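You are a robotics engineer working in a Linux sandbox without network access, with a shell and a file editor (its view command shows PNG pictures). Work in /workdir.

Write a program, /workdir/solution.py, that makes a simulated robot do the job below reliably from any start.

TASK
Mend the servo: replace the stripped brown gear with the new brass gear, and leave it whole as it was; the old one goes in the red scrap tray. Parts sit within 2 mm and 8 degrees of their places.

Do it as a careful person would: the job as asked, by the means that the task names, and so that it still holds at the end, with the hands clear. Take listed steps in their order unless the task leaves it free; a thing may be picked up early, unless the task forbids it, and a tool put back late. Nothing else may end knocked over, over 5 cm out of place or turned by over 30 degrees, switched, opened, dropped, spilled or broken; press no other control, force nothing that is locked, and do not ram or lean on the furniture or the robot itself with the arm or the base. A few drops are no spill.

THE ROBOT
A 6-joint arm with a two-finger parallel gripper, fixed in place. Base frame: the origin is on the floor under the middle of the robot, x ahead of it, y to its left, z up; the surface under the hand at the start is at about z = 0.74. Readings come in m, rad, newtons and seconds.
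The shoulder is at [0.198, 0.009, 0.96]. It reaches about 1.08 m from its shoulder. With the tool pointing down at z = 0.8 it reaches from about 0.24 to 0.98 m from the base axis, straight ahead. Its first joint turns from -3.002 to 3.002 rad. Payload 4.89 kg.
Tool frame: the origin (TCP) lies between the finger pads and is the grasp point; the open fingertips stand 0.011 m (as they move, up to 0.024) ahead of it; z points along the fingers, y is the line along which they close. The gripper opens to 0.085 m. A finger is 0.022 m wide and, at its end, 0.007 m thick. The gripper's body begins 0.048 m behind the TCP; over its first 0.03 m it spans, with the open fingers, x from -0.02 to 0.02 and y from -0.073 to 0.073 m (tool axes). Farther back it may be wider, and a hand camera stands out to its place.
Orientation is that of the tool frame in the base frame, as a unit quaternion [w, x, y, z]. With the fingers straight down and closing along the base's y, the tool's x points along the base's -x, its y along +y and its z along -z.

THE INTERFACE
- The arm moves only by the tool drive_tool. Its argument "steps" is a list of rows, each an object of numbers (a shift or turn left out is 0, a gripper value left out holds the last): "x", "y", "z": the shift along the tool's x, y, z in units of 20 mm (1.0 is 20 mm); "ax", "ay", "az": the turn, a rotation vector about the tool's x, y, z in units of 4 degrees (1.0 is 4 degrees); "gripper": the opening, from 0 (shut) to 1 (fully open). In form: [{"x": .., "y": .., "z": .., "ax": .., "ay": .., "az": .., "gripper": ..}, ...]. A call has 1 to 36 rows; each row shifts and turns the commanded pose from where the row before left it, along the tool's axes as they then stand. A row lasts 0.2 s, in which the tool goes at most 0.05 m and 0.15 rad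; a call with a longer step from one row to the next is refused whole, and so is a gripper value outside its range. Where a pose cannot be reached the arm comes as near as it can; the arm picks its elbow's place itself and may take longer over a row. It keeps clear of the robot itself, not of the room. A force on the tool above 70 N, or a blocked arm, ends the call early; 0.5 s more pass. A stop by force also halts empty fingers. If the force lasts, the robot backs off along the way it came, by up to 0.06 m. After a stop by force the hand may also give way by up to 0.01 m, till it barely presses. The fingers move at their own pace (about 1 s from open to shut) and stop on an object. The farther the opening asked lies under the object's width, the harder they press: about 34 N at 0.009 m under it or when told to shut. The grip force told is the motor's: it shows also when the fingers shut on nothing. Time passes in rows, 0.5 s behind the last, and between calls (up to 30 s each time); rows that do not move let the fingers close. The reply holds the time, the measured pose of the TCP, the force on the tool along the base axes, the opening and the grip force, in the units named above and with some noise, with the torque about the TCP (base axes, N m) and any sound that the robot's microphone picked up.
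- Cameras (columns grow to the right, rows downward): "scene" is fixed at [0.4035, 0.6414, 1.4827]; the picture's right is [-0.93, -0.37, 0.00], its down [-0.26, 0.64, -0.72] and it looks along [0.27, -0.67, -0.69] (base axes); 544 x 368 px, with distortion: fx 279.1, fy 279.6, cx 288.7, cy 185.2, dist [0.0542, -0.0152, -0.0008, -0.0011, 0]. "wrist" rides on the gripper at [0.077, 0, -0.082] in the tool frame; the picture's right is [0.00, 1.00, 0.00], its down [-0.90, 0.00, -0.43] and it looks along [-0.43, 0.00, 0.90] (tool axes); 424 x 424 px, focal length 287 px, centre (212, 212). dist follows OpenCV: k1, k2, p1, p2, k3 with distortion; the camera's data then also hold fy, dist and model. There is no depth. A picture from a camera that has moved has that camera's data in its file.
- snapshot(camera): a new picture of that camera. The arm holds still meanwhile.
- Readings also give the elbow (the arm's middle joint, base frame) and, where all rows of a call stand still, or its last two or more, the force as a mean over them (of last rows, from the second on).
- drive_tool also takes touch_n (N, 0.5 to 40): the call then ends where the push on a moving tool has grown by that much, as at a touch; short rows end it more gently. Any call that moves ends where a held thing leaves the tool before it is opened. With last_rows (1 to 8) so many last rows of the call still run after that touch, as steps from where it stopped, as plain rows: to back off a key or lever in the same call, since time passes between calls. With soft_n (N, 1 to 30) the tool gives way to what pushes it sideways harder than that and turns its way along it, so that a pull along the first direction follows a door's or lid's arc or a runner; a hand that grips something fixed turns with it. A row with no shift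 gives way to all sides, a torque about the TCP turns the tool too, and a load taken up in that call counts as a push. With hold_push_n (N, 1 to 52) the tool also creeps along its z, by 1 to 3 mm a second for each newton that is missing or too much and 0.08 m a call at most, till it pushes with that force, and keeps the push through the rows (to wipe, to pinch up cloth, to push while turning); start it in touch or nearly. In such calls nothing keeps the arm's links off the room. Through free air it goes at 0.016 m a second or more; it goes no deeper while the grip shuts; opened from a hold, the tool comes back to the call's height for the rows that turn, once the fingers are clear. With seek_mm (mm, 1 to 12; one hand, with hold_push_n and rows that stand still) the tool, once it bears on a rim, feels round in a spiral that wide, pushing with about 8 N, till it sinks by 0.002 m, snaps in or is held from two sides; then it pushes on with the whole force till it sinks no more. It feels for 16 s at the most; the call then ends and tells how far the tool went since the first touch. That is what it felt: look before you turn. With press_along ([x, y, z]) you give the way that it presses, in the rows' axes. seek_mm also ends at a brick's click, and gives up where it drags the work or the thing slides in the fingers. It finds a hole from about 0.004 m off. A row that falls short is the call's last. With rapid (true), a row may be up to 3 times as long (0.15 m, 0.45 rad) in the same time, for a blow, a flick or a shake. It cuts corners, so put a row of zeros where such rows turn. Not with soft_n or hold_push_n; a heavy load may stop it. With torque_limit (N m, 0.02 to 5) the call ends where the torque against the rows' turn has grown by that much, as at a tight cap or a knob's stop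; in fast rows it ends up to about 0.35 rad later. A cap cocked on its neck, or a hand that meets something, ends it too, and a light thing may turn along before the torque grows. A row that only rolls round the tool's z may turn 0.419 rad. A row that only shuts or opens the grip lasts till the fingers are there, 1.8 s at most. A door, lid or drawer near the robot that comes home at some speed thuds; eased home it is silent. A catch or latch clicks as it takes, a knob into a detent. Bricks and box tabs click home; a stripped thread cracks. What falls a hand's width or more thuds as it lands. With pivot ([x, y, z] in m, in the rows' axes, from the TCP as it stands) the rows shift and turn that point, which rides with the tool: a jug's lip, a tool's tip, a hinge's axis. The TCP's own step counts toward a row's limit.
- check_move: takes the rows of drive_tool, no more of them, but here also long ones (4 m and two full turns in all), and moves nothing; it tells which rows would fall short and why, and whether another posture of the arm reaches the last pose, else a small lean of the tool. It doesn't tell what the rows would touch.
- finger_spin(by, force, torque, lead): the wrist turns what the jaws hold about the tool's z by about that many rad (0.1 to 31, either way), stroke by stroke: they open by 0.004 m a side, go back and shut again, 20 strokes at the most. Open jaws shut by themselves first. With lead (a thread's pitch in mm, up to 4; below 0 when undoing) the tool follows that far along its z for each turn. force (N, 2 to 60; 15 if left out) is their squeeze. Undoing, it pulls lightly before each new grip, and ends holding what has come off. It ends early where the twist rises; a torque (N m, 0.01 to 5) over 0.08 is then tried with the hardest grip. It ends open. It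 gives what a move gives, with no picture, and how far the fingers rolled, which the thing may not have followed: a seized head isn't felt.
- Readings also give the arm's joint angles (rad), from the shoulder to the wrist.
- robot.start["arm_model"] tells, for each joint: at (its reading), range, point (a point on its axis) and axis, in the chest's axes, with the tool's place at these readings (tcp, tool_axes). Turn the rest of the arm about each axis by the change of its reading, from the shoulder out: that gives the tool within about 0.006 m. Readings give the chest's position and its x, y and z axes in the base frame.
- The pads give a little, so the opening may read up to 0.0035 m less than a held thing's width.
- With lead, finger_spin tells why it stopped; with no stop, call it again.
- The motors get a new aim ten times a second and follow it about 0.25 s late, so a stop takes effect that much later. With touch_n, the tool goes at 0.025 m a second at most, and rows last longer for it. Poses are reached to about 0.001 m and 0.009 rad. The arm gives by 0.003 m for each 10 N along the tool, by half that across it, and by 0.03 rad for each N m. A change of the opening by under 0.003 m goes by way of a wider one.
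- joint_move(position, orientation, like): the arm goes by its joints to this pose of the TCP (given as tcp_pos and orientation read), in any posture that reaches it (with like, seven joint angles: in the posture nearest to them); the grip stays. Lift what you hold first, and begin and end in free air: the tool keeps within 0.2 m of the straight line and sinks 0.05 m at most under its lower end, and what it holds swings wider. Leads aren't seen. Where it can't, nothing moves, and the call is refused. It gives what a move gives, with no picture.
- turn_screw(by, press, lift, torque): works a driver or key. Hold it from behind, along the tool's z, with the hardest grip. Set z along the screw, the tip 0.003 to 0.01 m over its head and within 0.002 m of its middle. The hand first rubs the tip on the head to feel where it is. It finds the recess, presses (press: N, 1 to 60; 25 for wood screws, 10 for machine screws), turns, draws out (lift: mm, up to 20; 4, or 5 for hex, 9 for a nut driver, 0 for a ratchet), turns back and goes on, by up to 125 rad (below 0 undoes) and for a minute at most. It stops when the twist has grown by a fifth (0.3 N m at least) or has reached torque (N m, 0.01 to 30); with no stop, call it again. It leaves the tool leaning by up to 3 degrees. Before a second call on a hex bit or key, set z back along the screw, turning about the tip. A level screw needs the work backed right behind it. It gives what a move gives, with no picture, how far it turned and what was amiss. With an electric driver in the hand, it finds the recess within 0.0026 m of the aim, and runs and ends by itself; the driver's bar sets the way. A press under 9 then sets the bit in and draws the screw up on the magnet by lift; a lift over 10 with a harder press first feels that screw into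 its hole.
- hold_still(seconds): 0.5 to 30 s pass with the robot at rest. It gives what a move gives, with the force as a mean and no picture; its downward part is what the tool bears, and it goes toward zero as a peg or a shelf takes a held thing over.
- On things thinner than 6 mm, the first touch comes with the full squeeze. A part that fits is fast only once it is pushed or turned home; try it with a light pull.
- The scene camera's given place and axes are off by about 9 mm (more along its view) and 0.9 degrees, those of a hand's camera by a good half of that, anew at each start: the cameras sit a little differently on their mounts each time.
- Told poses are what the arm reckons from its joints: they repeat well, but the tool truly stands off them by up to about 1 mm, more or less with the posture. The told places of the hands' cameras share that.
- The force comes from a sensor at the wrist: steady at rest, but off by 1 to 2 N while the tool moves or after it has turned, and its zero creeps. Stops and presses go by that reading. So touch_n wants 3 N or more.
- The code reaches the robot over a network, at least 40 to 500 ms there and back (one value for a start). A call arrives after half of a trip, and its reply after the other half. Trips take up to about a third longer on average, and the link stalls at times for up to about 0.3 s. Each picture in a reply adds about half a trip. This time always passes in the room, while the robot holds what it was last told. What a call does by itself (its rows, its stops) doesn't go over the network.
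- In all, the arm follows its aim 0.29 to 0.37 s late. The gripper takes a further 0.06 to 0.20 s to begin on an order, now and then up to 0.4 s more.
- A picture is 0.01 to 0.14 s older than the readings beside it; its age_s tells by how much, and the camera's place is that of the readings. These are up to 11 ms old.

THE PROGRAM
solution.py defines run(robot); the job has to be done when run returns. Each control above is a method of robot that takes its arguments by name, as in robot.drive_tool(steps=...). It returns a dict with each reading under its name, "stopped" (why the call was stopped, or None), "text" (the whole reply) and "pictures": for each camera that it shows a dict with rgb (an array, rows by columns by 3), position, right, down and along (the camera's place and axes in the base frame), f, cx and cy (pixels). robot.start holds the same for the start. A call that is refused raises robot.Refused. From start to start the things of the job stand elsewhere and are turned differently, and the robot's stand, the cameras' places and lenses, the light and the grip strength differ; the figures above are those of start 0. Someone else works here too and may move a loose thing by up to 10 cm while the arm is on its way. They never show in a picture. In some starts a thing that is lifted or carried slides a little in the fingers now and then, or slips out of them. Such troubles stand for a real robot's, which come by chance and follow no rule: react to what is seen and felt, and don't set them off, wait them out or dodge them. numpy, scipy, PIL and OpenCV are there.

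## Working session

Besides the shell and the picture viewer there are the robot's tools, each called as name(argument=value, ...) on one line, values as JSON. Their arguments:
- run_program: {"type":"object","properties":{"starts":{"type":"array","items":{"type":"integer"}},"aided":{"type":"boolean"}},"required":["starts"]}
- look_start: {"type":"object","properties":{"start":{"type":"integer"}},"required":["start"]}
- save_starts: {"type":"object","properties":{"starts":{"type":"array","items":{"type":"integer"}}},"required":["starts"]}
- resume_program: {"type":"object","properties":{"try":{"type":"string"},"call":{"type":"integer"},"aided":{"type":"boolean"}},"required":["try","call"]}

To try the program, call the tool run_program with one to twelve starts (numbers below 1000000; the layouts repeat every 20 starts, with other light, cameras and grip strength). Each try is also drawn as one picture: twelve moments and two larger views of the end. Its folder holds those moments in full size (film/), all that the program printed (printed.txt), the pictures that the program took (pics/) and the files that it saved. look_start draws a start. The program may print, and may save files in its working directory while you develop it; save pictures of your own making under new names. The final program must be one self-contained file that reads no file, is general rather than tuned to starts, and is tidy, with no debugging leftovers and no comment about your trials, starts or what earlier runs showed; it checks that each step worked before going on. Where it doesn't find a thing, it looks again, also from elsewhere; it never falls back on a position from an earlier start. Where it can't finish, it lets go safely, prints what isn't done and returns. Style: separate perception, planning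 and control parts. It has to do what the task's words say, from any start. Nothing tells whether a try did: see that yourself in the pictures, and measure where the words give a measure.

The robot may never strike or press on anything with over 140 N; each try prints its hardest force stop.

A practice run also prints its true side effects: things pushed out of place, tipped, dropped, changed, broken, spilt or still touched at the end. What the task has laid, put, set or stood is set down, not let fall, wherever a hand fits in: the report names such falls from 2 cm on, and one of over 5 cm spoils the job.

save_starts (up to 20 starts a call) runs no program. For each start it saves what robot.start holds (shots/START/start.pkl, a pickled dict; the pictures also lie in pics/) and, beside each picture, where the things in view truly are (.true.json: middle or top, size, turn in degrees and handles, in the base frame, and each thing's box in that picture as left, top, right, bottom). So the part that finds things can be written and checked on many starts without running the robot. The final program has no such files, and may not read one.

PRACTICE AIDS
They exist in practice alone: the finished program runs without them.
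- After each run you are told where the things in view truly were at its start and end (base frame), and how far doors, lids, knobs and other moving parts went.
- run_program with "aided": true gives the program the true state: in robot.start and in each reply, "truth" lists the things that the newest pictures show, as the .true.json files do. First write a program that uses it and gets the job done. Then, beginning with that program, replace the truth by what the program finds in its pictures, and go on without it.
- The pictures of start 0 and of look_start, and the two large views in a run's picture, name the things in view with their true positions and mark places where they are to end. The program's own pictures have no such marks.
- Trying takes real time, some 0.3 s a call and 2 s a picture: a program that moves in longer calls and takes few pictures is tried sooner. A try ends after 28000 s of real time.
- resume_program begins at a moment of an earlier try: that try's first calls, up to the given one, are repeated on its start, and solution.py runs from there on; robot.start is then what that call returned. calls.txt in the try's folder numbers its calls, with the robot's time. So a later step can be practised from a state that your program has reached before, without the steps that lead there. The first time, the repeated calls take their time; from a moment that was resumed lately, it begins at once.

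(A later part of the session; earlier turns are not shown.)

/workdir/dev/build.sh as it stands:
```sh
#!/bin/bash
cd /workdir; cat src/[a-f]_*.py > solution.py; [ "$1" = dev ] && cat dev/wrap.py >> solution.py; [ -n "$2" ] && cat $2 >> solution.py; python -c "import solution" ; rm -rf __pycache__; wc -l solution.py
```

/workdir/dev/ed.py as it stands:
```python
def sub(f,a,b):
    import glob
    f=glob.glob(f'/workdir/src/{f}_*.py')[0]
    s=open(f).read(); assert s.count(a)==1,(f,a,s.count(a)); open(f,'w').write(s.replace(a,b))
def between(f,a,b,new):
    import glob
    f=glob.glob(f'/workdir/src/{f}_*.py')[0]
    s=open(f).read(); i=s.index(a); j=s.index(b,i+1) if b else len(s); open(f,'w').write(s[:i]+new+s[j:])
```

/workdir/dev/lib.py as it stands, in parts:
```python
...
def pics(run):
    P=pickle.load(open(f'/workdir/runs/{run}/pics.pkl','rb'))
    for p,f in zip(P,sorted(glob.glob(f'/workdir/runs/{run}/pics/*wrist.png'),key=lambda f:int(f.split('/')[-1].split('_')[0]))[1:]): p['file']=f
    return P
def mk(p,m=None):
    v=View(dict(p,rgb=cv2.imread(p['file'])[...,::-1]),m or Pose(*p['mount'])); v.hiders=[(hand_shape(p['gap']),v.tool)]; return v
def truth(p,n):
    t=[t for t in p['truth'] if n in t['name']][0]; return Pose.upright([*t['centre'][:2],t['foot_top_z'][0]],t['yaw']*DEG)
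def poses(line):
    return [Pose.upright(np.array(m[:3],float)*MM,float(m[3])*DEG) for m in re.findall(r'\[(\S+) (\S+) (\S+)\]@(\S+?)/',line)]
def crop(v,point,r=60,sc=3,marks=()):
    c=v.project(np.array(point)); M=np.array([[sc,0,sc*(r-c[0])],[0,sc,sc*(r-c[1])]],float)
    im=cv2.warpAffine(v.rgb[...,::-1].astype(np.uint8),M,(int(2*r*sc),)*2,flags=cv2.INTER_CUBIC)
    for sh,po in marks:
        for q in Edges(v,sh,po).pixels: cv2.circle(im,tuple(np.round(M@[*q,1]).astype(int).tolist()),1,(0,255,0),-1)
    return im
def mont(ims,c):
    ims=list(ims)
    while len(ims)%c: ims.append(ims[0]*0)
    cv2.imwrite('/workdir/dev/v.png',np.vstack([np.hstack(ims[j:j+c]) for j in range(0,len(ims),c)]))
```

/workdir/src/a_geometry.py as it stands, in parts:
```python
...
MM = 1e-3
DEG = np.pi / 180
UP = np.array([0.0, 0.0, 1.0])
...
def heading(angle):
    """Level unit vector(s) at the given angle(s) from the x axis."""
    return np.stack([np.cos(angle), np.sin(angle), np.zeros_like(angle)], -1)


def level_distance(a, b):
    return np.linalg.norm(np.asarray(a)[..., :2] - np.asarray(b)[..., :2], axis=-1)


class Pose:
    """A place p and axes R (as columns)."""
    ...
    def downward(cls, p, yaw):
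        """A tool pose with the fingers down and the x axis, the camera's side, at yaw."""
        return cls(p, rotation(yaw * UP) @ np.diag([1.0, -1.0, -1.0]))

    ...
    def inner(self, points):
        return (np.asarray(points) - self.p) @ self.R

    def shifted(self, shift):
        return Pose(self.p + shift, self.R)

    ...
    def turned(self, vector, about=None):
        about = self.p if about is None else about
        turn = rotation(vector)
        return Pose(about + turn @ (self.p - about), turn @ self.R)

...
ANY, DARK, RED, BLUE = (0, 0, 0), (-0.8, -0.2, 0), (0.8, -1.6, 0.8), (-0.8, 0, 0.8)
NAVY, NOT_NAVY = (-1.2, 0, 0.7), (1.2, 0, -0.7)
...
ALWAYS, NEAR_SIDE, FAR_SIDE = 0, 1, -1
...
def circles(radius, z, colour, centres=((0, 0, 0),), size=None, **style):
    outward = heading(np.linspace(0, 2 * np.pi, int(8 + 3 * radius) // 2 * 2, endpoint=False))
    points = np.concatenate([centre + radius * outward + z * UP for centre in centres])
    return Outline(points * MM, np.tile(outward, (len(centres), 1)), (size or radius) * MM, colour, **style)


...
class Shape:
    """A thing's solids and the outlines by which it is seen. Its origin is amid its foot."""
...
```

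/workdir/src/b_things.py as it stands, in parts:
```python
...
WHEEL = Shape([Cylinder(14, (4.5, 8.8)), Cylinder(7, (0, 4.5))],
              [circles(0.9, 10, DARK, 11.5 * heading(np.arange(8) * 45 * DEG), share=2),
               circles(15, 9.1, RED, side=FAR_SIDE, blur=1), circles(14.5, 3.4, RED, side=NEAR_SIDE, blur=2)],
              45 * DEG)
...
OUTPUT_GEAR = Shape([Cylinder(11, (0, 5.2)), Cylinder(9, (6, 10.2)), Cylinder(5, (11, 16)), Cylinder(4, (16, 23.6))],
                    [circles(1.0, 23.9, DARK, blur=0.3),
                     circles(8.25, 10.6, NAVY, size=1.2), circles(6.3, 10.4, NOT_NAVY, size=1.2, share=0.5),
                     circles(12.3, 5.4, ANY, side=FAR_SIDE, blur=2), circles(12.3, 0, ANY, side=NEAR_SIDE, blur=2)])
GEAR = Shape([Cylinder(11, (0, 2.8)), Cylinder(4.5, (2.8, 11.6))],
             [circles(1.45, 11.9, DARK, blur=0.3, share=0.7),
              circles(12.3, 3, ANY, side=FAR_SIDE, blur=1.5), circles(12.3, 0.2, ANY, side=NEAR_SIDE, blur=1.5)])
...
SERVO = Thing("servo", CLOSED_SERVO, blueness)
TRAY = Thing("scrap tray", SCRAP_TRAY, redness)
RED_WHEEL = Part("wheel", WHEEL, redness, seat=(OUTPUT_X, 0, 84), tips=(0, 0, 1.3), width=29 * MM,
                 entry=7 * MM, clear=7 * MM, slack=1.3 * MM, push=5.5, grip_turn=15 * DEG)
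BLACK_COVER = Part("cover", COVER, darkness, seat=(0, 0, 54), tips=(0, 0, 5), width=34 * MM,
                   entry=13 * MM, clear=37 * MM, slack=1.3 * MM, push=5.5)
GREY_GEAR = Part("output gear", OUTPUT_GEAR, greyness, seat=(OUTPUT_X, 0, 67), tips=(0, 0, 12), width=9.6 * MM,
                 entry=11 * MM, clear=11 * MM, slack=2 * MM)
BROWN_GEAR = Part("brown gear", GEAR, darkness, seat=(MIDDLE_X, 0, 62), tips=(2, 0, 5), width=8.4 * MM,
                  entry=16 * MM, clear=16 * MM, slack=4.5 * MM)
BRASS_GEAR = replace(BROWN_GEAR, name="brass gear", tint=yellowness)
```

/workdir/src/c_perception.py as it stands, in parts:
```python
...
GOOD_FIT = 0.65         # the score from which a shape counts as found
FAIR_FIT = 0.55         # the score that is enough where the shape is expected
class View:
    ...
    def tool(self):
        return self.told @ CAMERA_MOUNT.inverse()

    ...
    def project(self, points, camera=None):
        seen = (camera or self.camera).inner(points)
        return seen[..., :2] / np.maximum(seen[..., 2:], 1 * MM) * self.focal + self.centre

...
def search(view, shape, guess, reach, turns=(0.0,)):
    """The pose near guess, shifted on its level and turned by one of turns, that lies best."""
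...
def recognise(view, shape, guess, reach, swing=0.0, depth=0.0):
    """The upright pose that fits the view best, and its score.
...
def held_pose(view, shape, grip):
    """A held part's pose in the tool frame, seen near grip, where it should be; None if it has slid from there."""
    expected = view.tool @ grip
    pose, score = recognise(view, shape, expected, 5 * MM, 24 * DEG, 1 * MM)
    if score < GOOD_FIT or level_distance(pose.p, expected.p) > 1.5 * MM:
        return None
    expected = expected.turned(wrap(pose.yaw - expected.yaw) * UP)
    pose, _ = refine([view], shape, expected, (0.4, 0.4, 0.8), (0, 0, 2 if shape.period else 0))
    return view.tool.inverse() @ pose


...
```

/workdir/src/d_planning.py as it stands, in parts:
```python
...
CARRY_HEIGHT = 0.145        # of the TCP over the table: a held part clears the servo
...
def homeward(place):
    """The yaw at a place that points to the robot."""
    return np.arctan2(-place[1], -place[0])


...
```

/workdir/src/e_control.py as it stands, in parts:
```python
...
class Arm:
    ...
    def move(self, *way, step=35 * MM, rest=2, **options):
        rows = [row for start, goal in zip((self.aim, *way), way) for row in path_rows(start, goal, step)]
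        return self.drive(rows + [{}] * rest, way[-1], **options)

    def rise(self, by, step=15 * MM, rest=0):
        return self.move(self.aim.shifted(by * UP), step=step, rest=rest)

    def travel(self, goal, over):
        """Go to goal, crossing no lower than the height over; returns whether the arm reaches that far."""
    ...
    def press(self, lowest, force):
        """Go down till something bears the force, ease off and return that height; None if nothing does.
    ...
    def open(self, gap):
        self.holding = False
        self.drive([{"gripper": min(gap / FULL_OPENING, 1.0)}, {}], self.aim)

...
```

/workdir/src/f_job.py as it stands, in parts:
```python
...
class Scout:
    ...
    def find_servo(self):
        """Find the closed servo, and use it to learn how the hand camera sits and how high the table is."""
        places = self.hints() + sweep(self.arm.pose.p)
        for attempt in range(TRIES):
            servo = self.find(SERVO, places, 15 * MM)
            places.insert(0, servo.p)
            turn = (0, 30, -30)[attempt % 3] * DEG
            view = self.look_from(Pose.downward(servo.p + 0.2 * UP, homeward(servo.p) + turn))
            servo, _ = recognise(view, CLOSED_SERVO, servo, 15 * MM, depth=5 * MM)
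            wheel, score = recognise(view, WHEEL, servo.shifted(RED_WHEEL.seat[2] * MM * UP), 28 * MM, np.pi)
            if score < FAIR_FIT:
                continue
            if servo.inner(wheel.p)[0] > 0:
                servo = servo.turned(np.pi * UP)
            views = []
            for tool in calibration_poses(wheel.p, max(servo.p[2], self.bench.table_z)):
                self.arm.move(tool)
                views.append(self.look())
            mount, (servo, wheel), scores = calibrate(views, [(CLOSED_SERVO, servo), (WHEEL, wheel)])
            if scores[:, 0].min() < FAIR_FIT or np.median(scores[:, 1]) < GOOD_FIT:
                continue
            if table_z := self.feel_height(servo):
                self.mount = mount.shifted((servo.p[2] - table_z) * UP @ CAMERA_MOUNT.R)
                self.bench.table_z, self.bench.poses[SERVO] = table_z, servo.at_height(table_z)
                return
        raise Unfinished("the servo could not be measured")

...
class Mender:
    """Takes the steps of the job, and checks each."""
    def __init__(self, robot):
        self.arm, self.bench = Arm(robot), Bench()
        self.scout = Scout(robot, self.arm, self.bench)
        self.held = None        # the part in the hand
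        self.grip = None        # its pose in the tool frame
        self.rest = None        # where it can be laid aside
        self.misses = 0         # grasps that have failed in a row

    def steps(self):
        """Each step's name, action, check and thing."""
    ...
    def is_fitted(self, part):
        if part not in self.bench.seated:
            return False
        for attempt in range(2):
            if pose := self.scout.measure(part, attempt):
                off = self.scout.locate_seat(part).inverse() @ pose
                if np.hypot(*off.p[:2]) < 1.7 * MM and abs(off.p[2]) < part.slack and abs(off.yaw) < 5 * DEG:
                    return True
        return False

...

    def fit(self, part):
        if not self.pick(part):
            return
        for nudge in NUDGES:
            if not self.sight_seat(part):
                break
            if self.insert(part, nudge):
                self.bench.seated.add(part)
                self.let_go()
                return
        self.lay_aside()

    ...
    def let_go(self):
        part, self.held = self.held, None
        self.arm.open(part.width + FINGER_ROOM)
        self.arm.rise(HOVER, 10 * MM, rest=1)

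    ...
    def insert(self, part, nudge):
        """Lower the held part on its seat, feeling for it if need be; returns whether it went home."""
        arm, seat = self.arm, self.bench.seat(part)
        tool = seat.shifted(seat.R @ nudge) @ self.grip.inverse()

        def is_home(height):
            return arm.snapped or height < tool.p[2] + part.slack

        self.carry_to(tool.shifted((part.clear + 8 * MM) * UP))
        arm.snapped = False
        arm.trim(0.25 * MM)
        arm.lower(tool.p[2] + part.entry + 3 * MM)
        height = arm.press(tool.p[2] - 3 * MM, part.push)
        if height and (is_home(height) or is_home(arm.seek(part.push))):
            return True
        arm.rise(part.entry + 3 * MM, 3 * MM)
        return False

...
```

```bash
cd /workdir && for r in 21017 27003; do grep -n -B14 -A16 "held_pose.*None" runs/027_start$r/log.txt | grep -v "check_servo\|OPEN_SERVO" | cut -c1-190; done
```

```text
339-      315.5 n11t [512.8 407.6 770.6]@-141.5/0.1 F[0.1 0.1 0.1] g20.4  
340-    = lower(0.7699) -> True
341-      317.6 n3 [512.8 407.8 769.7]@-141.5/0.1 F[0.0 -0.2 -0.1] g8.4  
342-    = grip(0.0084) -> True
343-    319.9 n7 [512.5 407.8 788.9]@-141.5/0.1 F[-0.3 -0.5 -0.9] g8.4   |brass [511 406 765]@-44.0/0
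344-  = pick(brass gear) -> True
345-  > sight_seat(brass gear)
346-    321.9 n5 [512.4 407.8 895.1]@-141.5/0.1 F[0.3 0.2 -0.2] g8.4   |brass [511 406 872]@-44.0/0
347-    325.1 n11 [312.6 515.9 895.0]@-170.0/0.3 F[-1.1 0.6 -0.4] g8.4   |brass [311 515 872]@-72.0/1
348-    pic 33
352-      = recognise(view33, GEAR, [310.35 515.58 865.58]@10.0/0.3, 0.0050, 0.4189, 0.0010) -> ([310.36 515.35 865.61]@10.0/0.3, 0.6080)
353:    = held_pose(view33, GEAR, [2.25 -0.00 29.23]@180.0/0.0) -> None
354-  = sight_seat(brass gear) -> False
355-  > lay_aside()
356-    > set_down([510.86 406.55 740.48]@38.5/0.0)
357-      329.4 n13 [512.4 408.0 804.5]@-141.6/0.1 F[0.3 -0.1 -0.5] g8.4   |brass [511 407 781]@-44.0/0
358-        332.2 n9t [512.8 408.4 779.5]@-141.6/0.1 F[0.0 0.5 -0.8] g8.4   |brass [511 407 756]@-44.0/0
359-      = lower(0.7797) -> True
360-        336.1 n26t [512.9 408.4 769.7]@-141.6/0.1 F[-0.2 0.1 0.6] g8.4 stopped in row 15: TOUCH  |brass [512 407 746]@-44.0/0
361-        337.7 n3 [512.9 408.4 769.7]@-141.6/0.2 F[-0.5 -0.4 3.1] g8.4  
362-        339.0 n1 [512.9 408.4 769.7]@-141.6/0.1 F[-0.1 -0.1 0.7] g8.4  
363-      = press(0.7597, 2) -> 0.7697
364-      > let_go()
365-        340.6 n2 [512.9 408.4 769.7]@-141.6/0.1 F[-0.3 -0.3 0.5] g20.4  
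366-        342.6 n5 [512.3 408.2 804.9]@-141.6/0.1 F[0.3 -0.2 0.7] g20.4  
367-      = let_go() -> None
368-    = set_down([510.86 406.55 740.48]@38.5/0.0) -> True
369-  = lay_aside() -> None
341-      290.4 n11t [316.8 614.5 769.2]@-117.1/0.3 F[0.5 -1.0 0.1] g20.0  
342-    = lower(0.7696) -> True
343-      292.2 n3 [316.8 614.5 769.2]@-117.1/0.3 F[0.0 -1.1 0.2] g7.9  
344-    = grip(0.0084) -> True
345-    294.4 n7 [316.8 614.2 788.1]@-117.1/0.3 F[0.0 -0.7 -0.5] g7.9   |brass [316 612 765]@-106.0/0
346-  = pick(brass gear) -> True
347-  > sight_seat(brass gear)
348-    296.2 n5 [316.4 614.0 895.1]@-117.1/0.3 F[-0.1 -0.4 -0.8] g7.9   |brass [315 612 872]@-106.0/0
349-    301.0 n20 [300.0 465.6 894.7]@136.0/0.2 F[-0.0 -2.3 0.6] g7.9   |brass [298 467 872]@153.0/0
350-    pic 33
354-      = recognise(view33, GEAR, [298.70 467.56 865.58]@-44.1/0.1, 0.0050, 0.4189, 0.0010) -> ([298.54 467.42 865.60]@-44.1/0.1, 0.6366)
355:    = held_pose(view33, GEAR, [2.46 -0.00 29.08]@180.0/0.0) -> None
356-  = sight_seat(brass gear) -> False
357-  > lay_aside()
358-    > set_down([315.91 612.34 740.10]@62.7/0.0)
359-      306.6 n22 [317.3 614.9 803.7]@-117.2/0.1 F[0.3 -0.3 -0.5] g7.9   |brass [316 612 780]@-100.0/0
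360-        309.2 n9t [317.1 615.0 778.5]@-117.2/0.1 F[-0.3 -0.3 -0.6] g7.9   |brass [316 612 755]@-100.0/0
361-      = lower(0.7792) -> True
362-        312.9 n26t [317.0 615.0 769.5]@-117.2/0.1 F[0.4 0.1 0.7] g7.9 stopped in row 15: TOUCH  |brass [316 613 746]@-100.0/0
363-        314.4 n3 [317.0 615.0 769.5]@-117.2/0.1 F[0.0 -0.2 3.2] g7.9  
364-        315.3 n1 [317.0 615.0 769.5]@-117.2/0.1 F[0.4 -0.1 0.3] g7.9  
365-      = press(0.7592, 2) -> 0.7695
366-      > let_go()
367-        316.7 n2 [317.0 615.0 769.5]@-117.2/0.1 F[0.2 0.1 0.5] g20.9  
368-        318.6 n5 [317.1 614.8 804.6]@-117.2/0.1 F[-0.3 -0.2 -0.9] g20.9  
369-      = let_go() -> None
370-    = set_down([315.91 612.34 740.10]@62.7/0.0) -> True
371-  = lay_aside() -> None
```

```bash
cd /workdir && cat > dev/held.py <<'E'
exec(open('/workdir/dev/lib.py').read())
from collections import defaultdict
def cases(pats):
    for pat in pats:
      for d in sorted(glob.glob(f'/workdir/runs/{pat}*/log.txt')):
        run=d.split('/')[-2]; P=None
        for l in open(d):
            m=re.search(r'= held_pose\(view(\d+), (\w+), \[(.*?)\]@(\S+?)/',l)
            if m:
                P=P or pics(run)
                yield run,P[int(m[1])],m[2],Pose.downward(np.array(m[3].split(),float)*MM,float(m[4])*DEG)
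if __name__=='__main__':
    D=defaultdict(list)
    for run,p,name,grip in cases(sys.argv[1:]):
        v=mk(p); sh=globals()[name]; e=v.tool@grip
        pose,s=recognise(v,sh,e,5*MM,24*DEG,1*MM)
        D[name].append((s,(v.tool.inner(pose.p)-grip.p)/MM,run,v,pose))
    ims=[]
    for k,v in D.items():
        v.sort(key=lambda x:x[0]); o=np.array([x[1] for x in v])
        print(k,len(v),[(round(x[0],2),x[2]) for x in v[:5]]); print(np.sort(o,0)[[0,1,2,len(o)//2,-3,-2,-1]].T)
    for x in D['GEAR'][:3]+D['GEAR'][-1:]:
        for marks in ([],[(GEAR,x[4])]): ims.append((255*(crop(x[3],x[4].p+5*MM*UP,48,4,marks)/255)**.6).astype('uint8'))
    mont(ims,4)
E
python dev/held.py 019 020 021 026 027
```

```text
GEAR 49 [(0.61, '027_start21017'), (0.64, '027_start27003'), (0.79, '026_start7650'), (0.83, '019_start15'), (0.83, '021_start41')]
[[-0.32 -0.32 -0.3   0.09  0.56  0.56  0.73]
 [-0.27 -0.27 -0.22 -0.02  0.2   0.28  0.28]
 [-0.47 -0.43 -0.37 -0.18  0.04  0.07  0.13]]
OUTPUT_GEAR 47 [(0.84, '021_start32'), (0.85, '020_start27'), (0.89, '021_start39'), (0.9, '021_start41'), (0.9, '020_start29')]
[[-0.37 -0.29 -0.24  0.36  0.72  0.98  1.13]
 [-0.25 -0.24 -0.23 -0.01  0.25  0.25  0.26]
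 [-0.7  -0.62 -0.62 -0.4  -0.13 -0.11 -0.03]]
COVER 64 [(0.92, '027_start23019'), (0.93, '021_start39'), (0.93, '021_start40'), (0.94, '021_start40'), (0.94, '027_start24000')]
[[-0.68 -0.58 -0.34  0.06  0.65  0.67  0.71]
 [-0.22 -0.21 -0.19  0.01  0.23  0.3   0.35]
 [-0.87 -0.7  -0.64 -0.13  0.24  0.37  2.06]]
WHEEL 49 [(0.91, '020_start24'), (0.95, '026_start4347'), (0.95, '027_start27003'), (0.95, '027_start23019'), (0.95, '020_start22')]
[[-1.12 -1.03 -0.99 -0.23  0.53  0.7   0.75]
 [-0.23 -0.2  -0.18  0.01  0.19  0.19  0.35]
 [-3.54 -3.17 -3.16 -0.08  0.58  0.61  0.83]]
```

View /workdir/dev/v.png

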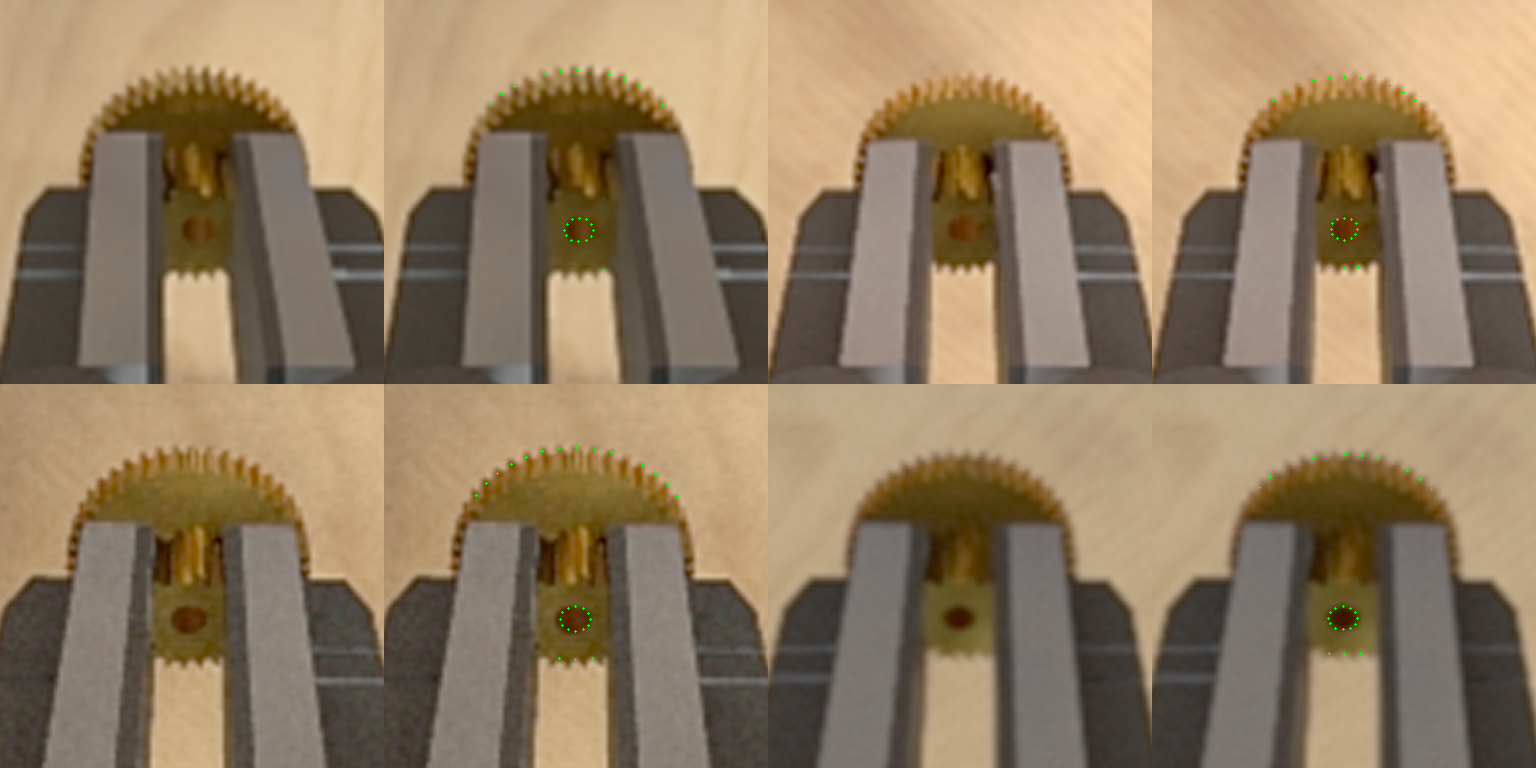

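```bash
cd /workdir && cat > /tmp/bore.py <<'E'
exec(open('/workdir/dev/lib.py').read())
from multiprocessing import Pool
opts=[DARK,ANY,(0,-1.2,0),(0.5,-1.8,0),(1.0,-2.4,0),(0.8,-2.4,0.6)]
def shape(c): return Shape(GEAR.solids,[circles(1.45, 11.9, c, blur=0.3, share=0.7),circles(12.3, 3, ANY, side=FAR_SIDE, blur=1.5), circles(12.3, 0.2, ANY, side=NEAR_SIDE, blur=1.5)])
SH=[shape(c) for c in opts]
def job(d):
    run=d.split('/')[-2]; P=pics(run); out=[]
    for l in open(d):
        m=re.search(r'= recognise\(view(\d+), GEAR, .*?/\S+, (.*?)\) ->',l)
        if not m: continue
        p=P[int(m[1])]; v=mk(p); a=[float(x) for x in m[2].split(',')]; g=poses(l)[0]; row=[]
        for sh in SH:
            pose,s=recognise(v,sh,g,*a); err=[]
            for n in('brass','brown'):
                try: err.append(np.linalg.norm(v.project(pose.p+8*MM*UP)-v.project(truth(p,n).p+8*MM*UP))/v.focal[0]*np.linalg.norm(pose.p-v.camera.p)/MM)
                except IndexError: err.append(99)
            row.append((s,min(err),np.argmin(err)))
        out.append((p['tag'],row))
    return out
if __name__=='__main__':
    R=sum(Pool(8).map(job,sorted(glob.glob('/workdir/runs/019*/log.txt')+glob.glob('/workdir/runs/02[0167]*/log.txt'))),[])
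    for tag in sorted({r[0] for r in R}):
        A=np.array([r[1] for r in R if r[0]==tag]); print(tag,len(A))
        for k,o in enumerate(opts):
            t=A[:,k,1]<4; print('  ',o,t.sum(),np.sort(A[t,k,0])[:5],'false',np.sort(A[~t,k,0])[-5:],(A[~t,k,0]>.65).sum(),'err',A[t,k,1].mean().round(2))
E
timeout 560 python /tmp/bore.py
```

```text
look_past_part 49
   (-0.8, -0.2, 0) 49 [0.61 0.64 0.79 0.83 0.83] false [] 0 err 0.62
   (0, 0, 0) 49 [0.78 0.82 0.83 0.85 0.85] false [] 0 err 0.62
   (0, -1.2, 0) 49 [0.78 0.82 0.83 0.84 0.85] false [] 0 err 0.63
   (0.5, -1.8, 0) 49 [0.85 0.85 0.85 0.85 0.86] false [] 0 err 0.62
   (1.0, -2.4, 0) 49 [0.84 0.85 0.86 0.86 0.86] false [] 0 err 0.62
   (0.8, -2.4, 0.6) 49 [0.84 0.85 0.85 0.86 0.86] false [] 0 err 0.62
measure 276
   (-0.8, -0.2, 0) 272 [0.55 0.56 0.56 0.56 0.56] false [0.12 0.14 0.44 0.59] 0 err 0.66
   (0, 0, 0) 273 [0.68 0.69 0.69 0.69 0.7 ] false [0.1  0.14 0.42] 0 err 0.64
   (0, -1.2, 0) 271 [0.52 0.53 0.54 0.54 0.56] false [0.12 0.15 0.44 0.59 0.59] 0 err 0.66
   (0.5, -1.8, 0) 267 [0.51 0.53 0.56 0.56 0.56] false [0.54 0.56 0.6  0.61 0.63] 0 err 0.65
   (1.0, -2.4, 0) 264 [0.51 0.55 0.56 0.59 0.6 ] false [0.59 0.62 0.62 0.62 0.62] 0 err 0.65
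   (0.8, -2.4, 0.6) 268 [0.57 0.58 0.6  0.6  0.61] false [0.59 0.6  0.61 0.61 0.62] 0 err 0.66
overlook 452
   (-0.8, -0.2, 0) 227 [0.7  0.74 0.77 0.78 0.79] false [0.88 0.9  0.91 0.94 0.95] 93 err 0.85
   (0, 0, 0) 227 [0.71 0.75 0.77 0.77 0.79] false [0.9  0.91 0.92 0.94 0.95] 93 err 0.87
   (0, -1.2, 0) 227 [0.72 0.74 0.77 0.78 0.79] false [0.89 0.9  0.91 0.94 0.95] 95 err 0.84
   (0.5, -1.8, 0) 227 [0.74 0.75 0.77 0.78 0.79] false [0.9  0.9  0.91 0.94 0.95] 95 err 0.84
   (1.0, -2.4, 0) 227 [0.74 0.75 0.77 0.79 0.79] false [0.9  0.91 0.91 0.94 0.95] 95 err 0.84
   (0.8, -2.4, 0.6) 227 [0.69 0.75 0.77 0.78 0.79] false [0.9  0.9  0.91 0.94 0.95] 95 err 0.84
```

```bash
cd /workdir && python - <<'E'
exec(open('dev/ed.py').read())
sub('b','circles(1.45, 11.9, DARK,','circles(1.45, 11.9, ANY,')
s=open('/tmp/bore.py').read()
s=s.replace("opts=[DARK,ANY,(0,-1.2,0),(0.5,-1.8,0),(1.0,-2.4,0),(0.8,-2.4,0.6)]","opts=[DARK,ANY]")
i=s.index('def shape'); j=s.index('SH=')
o=s[:i]+"def shape(c): return Shape(OUTPUT_GEAR.solids,[circles(1.0, 23.9, c, blur=0.3),circles(8.25, 10.6, NAVY, size=1.2), circles(6.3, 10.4, NOT_NAVY, size=1.2, share=0.5),circles(12.3, 5.4, ANY, side=FAR_SIDE, blur=2), circles(12.3, 0, ANY, side=NEAR_SIDE, blur=2)])\n"+s[j:]
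open('/tmp/bore2.py','w').write(o.replace(', GEAR, ',', OUTPUT_GEAR, ').replace("('brass','brown')","('output',)"))
o=s[:i]+"def shape(c): return Shape(WHEEL.solids,[circles(0.9, 10, c, 11.5 * heading(np.arange(8) * 45 * DEG), share=2),circles(15, 9.1, RED, side=FAR_SIDE, blur=1), circles(14.5, 3.4, RED, side=NEAR_SIDE, blur=2)],45*DEG)\n"+s[j:]
open('/tmp/bore3.py','w').write(o.replace(', GEAR, ',', WHEEL, ').replace("('brass','brown')","('wheel',)"))
E
timeout 280 python /tmp/bore2.py; timeout 280 python /tmp/bore3.py; python dev/scores.py 020 021 026 027
```

```text
look_past_part 47
   (-0.8, -0.2, 0) 47 [0.84 0.84 0.89 0.9  0.9 ] false [] 0 err 0.67
   (0, 0, 0) 47 [0.84 0.85 0.88 0.9  0.9 ] false [] 0 err 0.67
measure 286
   (-0.8, -0.2, 0) 286 [0.85 0.86 0.86 0.86 0.87] false [] 0 err 0.58
   (0, 0, 0) 286 [0.85 0.86 0.86 0.87 0.87] false [] 0 err 0.58
overlook 58
   (-0.8, -0.2, 0) 21 [0.78 0.83 0.84 0.84 0.85] false [0.67 0.69 0.7  0.74 0.9 ] 6 err 1.04
   (0, 0, 0) 21 [0.75 0.77 0.8  0.81 0.81] false [0.69 0.7  0.71 0.74 0.9 ] 6 err 1.03
find_servo 48
   (-0.8, -0.2, 0) 21 [0.9  0.95 0.96 0.96 0.96] false [0.98 0.98 0.98 0.98 0.98] 27 err 2.63
   (0, 0, 0) 21 [0.9  0.94 0.96 0.96 0.96] false [0.98 0.98 0.98 0.98 0.99] 27 err 2.63
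look_past_part 49
   (-0.8, -0.2, 0) 49 [0.91 0.95 0.95 0.95 0.95] false [] 0 err 0.64
   (0, 0, 0) 49 [0.89 0.94 0.94 0.95 0.95] false [] 0 err 0.64
measure 294
   (-0.8, -0.2, 0) 288 [0.79 0.83 0.85 0.9  0.9 ] false [0.07 0.07 0.11 0.14 0.17] 0 err 0.58
   (0, 0, 0) 288 [0.75 0.78 0.8  0.83 0.85] false [0.07 0.08 0.13 0.15 0.22] 0 err 0.58
overlook 93
   (-0.8, -0.2, 0) 42 [0.64 0.83 0.84 0.85 0.86] false [0.79 0.8  0.81 0.82 0.84] 13 err 0.78
   (0, 0, 0) 42 [0.62 0.74 0.77 0.78 0.78] false [0.74 0.74 0.75 0.75 0.85] 14 err 1.04
[]Traceback (most recent call last):
  File "/workdir/dev/scores.py", line 24, in <module>
    low.sort(key=lambda x:x[0]); print([(round(s,2),r[4:],n) for s,r,n,_ in low[:10]]); mont([l[3] for l in low[:10]],5)
                                                                                        ~~~~^^^^^^^^^^^^^^^^^^^^^^^^^^^^
  File "<string>", line 23, in mont
    return _nx.concatenate(arrs, 0, dtype=dtype, casting=casting)
           ~~~~~~~~~~~~~~~^^^^^^^^^^^^^^^^^^^^^^^^^^^^^^^^^^^^^^^
ValueError: need at least one array to concatenate
```

```bash
cd /workdir && python - <<'E'
exec(open('dev/ed.py').read())
sub('c','if score < GOOD_FIT or level_distance(pose.p, expected.p) > 1.5 * MM:','if score < FAIR_FIT or np.linalg.norm(pose.p - expected.p) > 1.8 * MM:')
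sub('f','arm.press(tool.p[2] - 3 * MM, part.push)','arm.press(tool.p[2] - 5 * MM, part.push)')
sub('f','''        self.misses = 0         # grasps that have failed in a row
''','''        self.misses = 0         # grasps that have failed in a row
        self.home = None        # the part that was last felt to go home
''')
sub('f','''        if part not in self.bench.seated:
            return False
        for attempt in range(2):''','''        if part is not self.home:
            return False
        for attempt in range(2):''')
sub('f','''    def fit(self, part):
        if not''','''    def fit(self, part):
        self.home = None
        if not''')
sub('f','''                self.bench.seated.add(part)
                self.let_go()''','''                self.bench.seated.add(part)
                self.home = part
                self.let_go()''')
E
for f in $(grep -l "Slipped" runs/*/log.txt); do echo $f; grep -m1 -B3 "Slipped" $f | cut -c1-210; done
```

```text
runs/018_start9/log.txt
  = pick(output gear) -> True
  > sight_seat(output gear)
    292.2 n5 [586.6 -343.7 814.4]@94.5/0.2 F[-0.4 -0.5 1.3] g0.0 stopped in row 3: the held thing left the tool  |output [587 -344 752]@-85.0/0 |bearing [587 -344 748]@-85.0/0
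    ! sight_seat(output gear) Slipped()
runs/019_start2/log.txt
  = pick(output gear) -> True
  > sight_seat(output gear)
    408.5 n5 [541.3 -270.3 890.4]@119.1/0.3 F[-1.1 0.1 0.4] g0.0 stopped in row 5: the held thing left the tool  |output [547 -268 752]@-60.0/0 |bearing [548 -268 748]@-56.0/0
    ! sight_seat(output gear) Slipped()
runs/027_start25001/log.txt
  = pick(output gear) -> True
  > sight_seat(output gear)
    357.7 n5 [463.7 -342.4 895.3]@57.9/0.2 F[0.1 -0.1 0.3] g0.0  thud |output [470 -346 752]@-122.0/0 |bearing [470 -346 748]@-121.0/0
    ! sight_seat(output gear) Slipped()
runs/027_start30006/log.txt
      280.0 n3 [630.7 499.4 773.9]@-141.4/0.2 F[-0.4 0.1 -0.1] g8.0  
    = grip(0.0084) -> True
    282.5 n7 [630.9 499.4 792.8]@-141.4/0.2 F[-0.5 0.0 -0.3] g0.0 stopped in row 7: the held thing left the tool 
    ! pick(brass gear) Slipped()
```

```bash
cd /workdir && cat > /tmp/x_drop.py <<'E'

_rng=np.random.default_rng()
_pick=Mender.pick; _first=set()
def _pick2(self,part):
    seated=part in self.bench.seated
    r=_pick(self,part)
    if r and not seated and part not in _first:
        _first.add(part); arm=self.arm; h=_rng.uniform(0.005,0.04)
        arm.move(arm.aim.shifted(h*UP+6*MM*heading(_rng.uniform(0,6.28))))
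        arm.open(part.width+4*MM); arm.rise(0.01); arm.open(0); arm.holding=True
        t=[t for t in _T.values() if part.name.split()[0] in t['name']][0]
        _notes.append(f"DROP {h:.2f} tilt {t['tilt']}")
        arm.rise(0.001)
    return r
Mender.pick=_pick2
_STEPS=()
E
dev/build.sh dev /tmp/x_drop.py
```

```text
1333 solution.py
```

run_program(starts=[0,1,4,7,9,18], aided=true)

```text
start 0: the program ran to its end; ended at 633 s after 362 calls; force stops 0; side effects: none; picture: runs/028_start0/film.png
truly, at the start (base frame, m): servo in its vice middle [0.589, -0.279, 0.779], turned -44.0 degrees; new brass gear middle [0.622, -0.472, 0.75], turned 102.0 degrees; black gear cover middle [0.589, -0.279, 0.808], turned -44.0 degrees; red servo wheel middle [0.578, -0.268, 0.829], turned -44.0 degrees; scrap tray top [0.631, -0.096, 0.744], turned -72.0 degrees
truly, at the end (base frame, m): servo in its vice middle [0.59, -0.279, 0.779], turned -44.0 degrees; grey output gear middle [0.578, -0.268, 0.819], turned -44.0 degrees; black gear cover middle [0.59, -0.279, 0.808], turned -44.0 degrees; red servo wheel middle [0.578, -0.268, 0.829], turned -44.0 degrees; stripped brown gear middle [0.63, -0.097, 0.75], turned -9.0 degrees; scrap tray top [0.631, -0.096, 0.744], turned -72.0 degrees; red scrap tray middle [0.631, -0.096, 0.755], turned -72.0 degrees; servo leaflet middle [0.865, -0.295, 0.873], turned -88.0 degrees
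The servo is mended and the brown gear is in the scrap tray.
TRUTH ok; 64 pics cpu 13; DROP 0.02 tilt 0; DROP 0.02 tilt 0; DROP 0.02 tilt 0; DROP 0.04 tilt 0

start 1: the program ran to its end; ended at 606 s after 357 calls; force stops 0; side effects: none; picture: runs/028_start1/film.png
truly, at the start (base frame, m): servo in its vice middle [0.647, -0.359, 0.779], turned -122.0 degrees; new brass gear middle [0.587, -0.605, 0.75], turned -132.0 degrees; black gear cover middle [0.647, -0.359, 0.808], turned -122.0 degrees; red servo wheel middle [0.656, -0.346, 0.829], turned -122.0 degrees; scrap tray top [0.607, -0.182, 0.744], turned -76.0 degrees; white servo tray middle [0.607, -0.617, 0.749], turned -97.0 degrees
truly, at the end (base frame, m): servo in its vice middle [0.647, -0.359, 0.779], turned -122.0 degrees; black gear cover middle [0.647, -0.359, 0.808], turned -122.0 degrees; red servo wheel middle [0.656, -0.346, 0.829], turned -122.0 degrees; stripped brown gear middle [0.607, -0.183, 0.75], turned -16.0 degrees; scrap tray top [0.607, -0.182, 0.744], turned -76.0 degrees; red scrap tray middle [0.607, -0.182, 0.755], turned -76.0 degrees; servo leaflet middle [0.853, -0.336, 0.873], turned -92.0 degrees
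The servo is mended and the brown gear is in the scrap tray.
TRUTH ok; 64 pics cpu 13; DROP 0.01 tilt 0; DROP 0.03 tilt 0; DROP 0.01 tilt 0; DROP 0.02 tilt 0

start 4: the program ran to its end; ended at 701 s after 376 calls; force stops 0; side effects: none; picture: runs/028_start4/film.png
truly, at the start (base frame, m): servo in its vice middle [0.407, 0.586, 0.779], turned -19.0 degrees; new brass gear middle [0.637, 0.499, 0.75], turned 0.0 degrees; black gear cover middle [0.407, 0.586, 0.808], turned -19.0 degrees; red servo wheel middle [0.392, 0.591, 0.829], turned -19.0 degrees; scrap tray top [0.205, 0.572, 0.744], turned 13.0 degrees; red scrap tray middle [0.205, 0.572, 0.755], turned 13.0 degrees; teal junior t-shirt middle [-0.199, 0.566, 0.778], its own corners (two of the hem, then the upper outer ends) [[-0.176, 0.559, 0.773], [-0.197, 0.592, 0.746], [-0.223, 0.507, 0.745], [-0.259, 0.662, 0.745]], the middle of its top edge [-0.268, 0.581, 0.746], 17% lying open; white laundry tub middle [-0.21, 0.56, 0.775], turned 90.0 degrees
truly, at the end (base frame, m): servo in its vice middle [0.407, 0.586, 0.779], turned -19.0 degrees; black gear cover middle [0.407, 0.586, 0.808], turned -19.0 degrees; red servo wheel middle [0.392, 0.591, 0.829], turned -19.0 degrees; stripped brown gear middle [0.205, 0.572, 0.75], turned 70.0 degrees; scrap tray top [0.205, 0.572, 0.744], turned 13.0 degrees; red scrap tray middle [0.205, 0.572, 0.755], turned 13.0 degrees; servo leaflet middle [0.427, 0.8, 0.873], turned 2.0 degrees
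The servo is mended and the brown gear is in the scrap tray.
TRUTH ok; 64 pics cpu 13; DROP 0.04 tilt 0; DROP 0.02 tilt 0; DROP 0.01 tilt 0; SANK; DROP 0.03 tilt 0

start 7: the program ran to its end; ended at 818 s after 415 calls; force stops 0; side effects: none; picture: runs/028_start7/film.png
truly, at the start (base frame, m): servo in its vice middle [0.338, 0.6, 0.779], turned -25.0 degrees; new brass gear middle [0.543, 0.601, 0.75], turned -113.0 degrees; black gear cover middle [0.338, 0.6, 0.808], turned -25.0 degrees; red servo wheel middle [0.323, 0.607, 0.829], turned -25.0 degrees; scrap tray top [0.186, 0.618, 0.744], turned 0.0 degrees; red scrap tray middle [0.186, 0.618, 0.755], turned 0.0 degrees
truly, at the end (base frame, m): servo in its vice middle [0.338, 0.6, 0.779], turned -25.0 degrees; grey output gear middle [0.323, 0.607, 0.819], turned -28.0 degrees; black gear cover middle [0.338, 0.6, 0.808], turned -25.0 degrees; red servo wheel middle [0.32, 0.508, 0.745], turned -71.0 degrees; stripped brown gear middle [0.187, 0.618, 0.75], turned 73.0 degrees; scrap tray top [0.186, 0.618, 0.744], turned 0.0 degrees; red scrap tray middle [0.186, 0.618, 0.755], turned 0.0 degrees; servo leaflet middle [0.424, 0.802, 0.873], turned 1.0 degrees; white servo tray middle [0.606, 0.572, 0.749], turned -3.0 degrees
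Stopped: each try with the wheel failed. Not done: fit the wheel; see that the brown gear is still in the scrap tray.
TRUTH ['wheel[38.6 -91.0 -84.0]@-46/180']; 76 pics cpu 17; measure(brass gear); DROP 0.03 tilt 0; DROP 0.03 tilt 0; DROP 0.01 tilt 0; DROP 0.03 tilt 180; measure(wheel); lower(); pick(wheel); lower(); pick(wheel); lower(); pick(wheel); lower(); pick(wheel); lower(); pick(wheel)

start 9: the program ran to its end; ended at 622 s after 365 calls; force stops 0; side effects: none; picture: runs/028_start9/film.png
truly, at the start (base frame, m): servo in its vice middle [0.677, -0.277, 0.779], turned -85.0 degrees; new brass gear middle [0.631, -0.472, 0.75], turned -48.0 degrees; black gear cover middle [0.677, -0.277, 0.808], turned -85.0 degrees; red servo wheel middle [0.676, -0.261, 0.829], turned -85.0 degrees; scrap tray top [0.7, -0.097, 0.744], turned -80.0 degrees; teal junior t-shirt middle [0.666, 0.3, 0.778], its own corners (two of the hem, then the upper outer ends) [[0.659, 0.276, 0.773], [0.691, 0.298, 0.746], [0.607, 0.323, 0.745], [0.761, 0.36, 0.745]], the middle of its top edge [0.681, 0.369, 0.746], 17% lying open; red scrap tray middle [0.7, -0.097, 0.755], turned -80.0 degrees; white laundry tub middle [0.66, 0.31, 0.775], turned 0.0 degrees
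truly, at the end (base frame, m): servo in its vice middle [0.677, -0.277, 0.779], turned -85.0 degrees; grey output gear middle [0.676, -0.261, 0.819], turned -87.0 degrees; black gear cover middle [0.677, -0.277, 0.808], turned -85.0 degrees; red servo wheel middle [0.676, -0.261, 0.829], turned -85.0 degrees; stripped brown gear middle [0.699, -0.096, 0.75], turned -8.0 degrees; scrap tray top [0.7, -0.097, 0.744], turned -80.0 degrees; red scrap tray middle [0.7, -0.097, 0.755], turned -80.0 degrees; servo leaflet middle [0.907, -0.2, 0.873], turned -90.0 degrees
The servo is mended and the brown gear is in the scrap tray.
TRUTH ok; 64 pics cpu 12; DROP 0.04 tilt 0; DROP 0.01 tilt 0; DROP 0.01 tilt 0; DROP 0.03 tilt 0

start 18: the program ran to its end; ended at 665 s after 364 calls; force stops 0; side effects: none; picture: runs/028_start18/film.png
truly, at the start (base frame, m): servo in its vice middle [0.632, -0.257, 0.779], turned -134.0 degrees; new brass gear middle [0.605, -0.517, 0.75], turned -150.0 degrees; black gear cover middle [0.632, -0.257, 0.808], turned -134.0 degrees; red servo wheel middle [0.643, -0.246, 0.829], turned -134.0 degrees; scrap tray top [0.664, -0.046, 0.744], turned -98.0 degrees
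truly, at the end (base frame, m): servo in its vice middle [0.632, -0.257, 0.779], turned -134.0 degrees; black gear cover middle [0.632, -0.257, 0.808], turned -134.0 degrees; red servo wheel middle [0.643, -0.246, 0.829], turned -134.0 degrees; stripped brown gear middle [0.666, -0.046, 0.75], turned -4.0 degrees; scrap tray top [0.664, -0.046, 0.744], turned -98.0 degrees; red scrap tray middle [0.664, -0.046, 0.755], turned -98.0 degrees; servo leaflet middle [0.914, -0.193, 0.873], turned -91.0 degrees
The servo is mended and the brown gear is in the scrap tray.
TRUTH ok; 64 pics cpu 12; DROP 0.03 tilt 0; DROP 0.01 tilt 0; DROP 0.02 tilt 0; DROP 0.01 tilt 0
```

```bash
cd /workdir && cat > /tmp/x_mv.py <<'E'

_rng=np.random.default_rng()
_pick=Mender.pick; _first=set()
def _shift(b,t): b.poses[t]=b.poses[t].shifted(0.06*heading(_rng.uniform(0,6.28))).turned(_rng.uniform(-15,15)*DEG*UP); _notes.append('MOVE '+t.name)
def _pick2(self,part):
    b=self.bench; seated=part in b.seated; mode=b.poses[SERVO].p[1]>0
    new=(part,seated) not in _first; _first.add((part,seated))
    if mode and new and seated and part in(RED_WHEEL,GREY_GEAR): _shift(b,SERVO)
    r=_pick(self,part)
    if mode and new and not seated and part in(BRASS_GEAR,BLACK_COVER): _shift(b,SERVO)
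    if mode and new and part is BROWN_GEAR: _shift(b,TRAY)
    if r and not mode and seated and new:
        arm=self.arm; away=_rng.random()<0.4
        if away:
            arm.travel(Pose(b.poses[SERVO].p+0.2*heading(homeward(b.poses[SERVO].p)+_rng.uniform(-.5,.5))+0.07*UP,arm.aim.R),b.table_z+CARRY_HEIGHT)
        arm.open(part.width+4*MM); arm.rise(0.03); arm.open(0); arm.holding=True
        t=[t for t in _T.values() if part.name.split()[0] in t['name']][0]
        _notes.append(f"DROP {part.name} {away} tilt {t['tilt']}")
        arm.rise(0.001)
    return r
Mender.pick=_pick2
_STEPS=()
E
dev/build.sh dev /tmp/x_mv.py
```

```text
1339 solution.py
```

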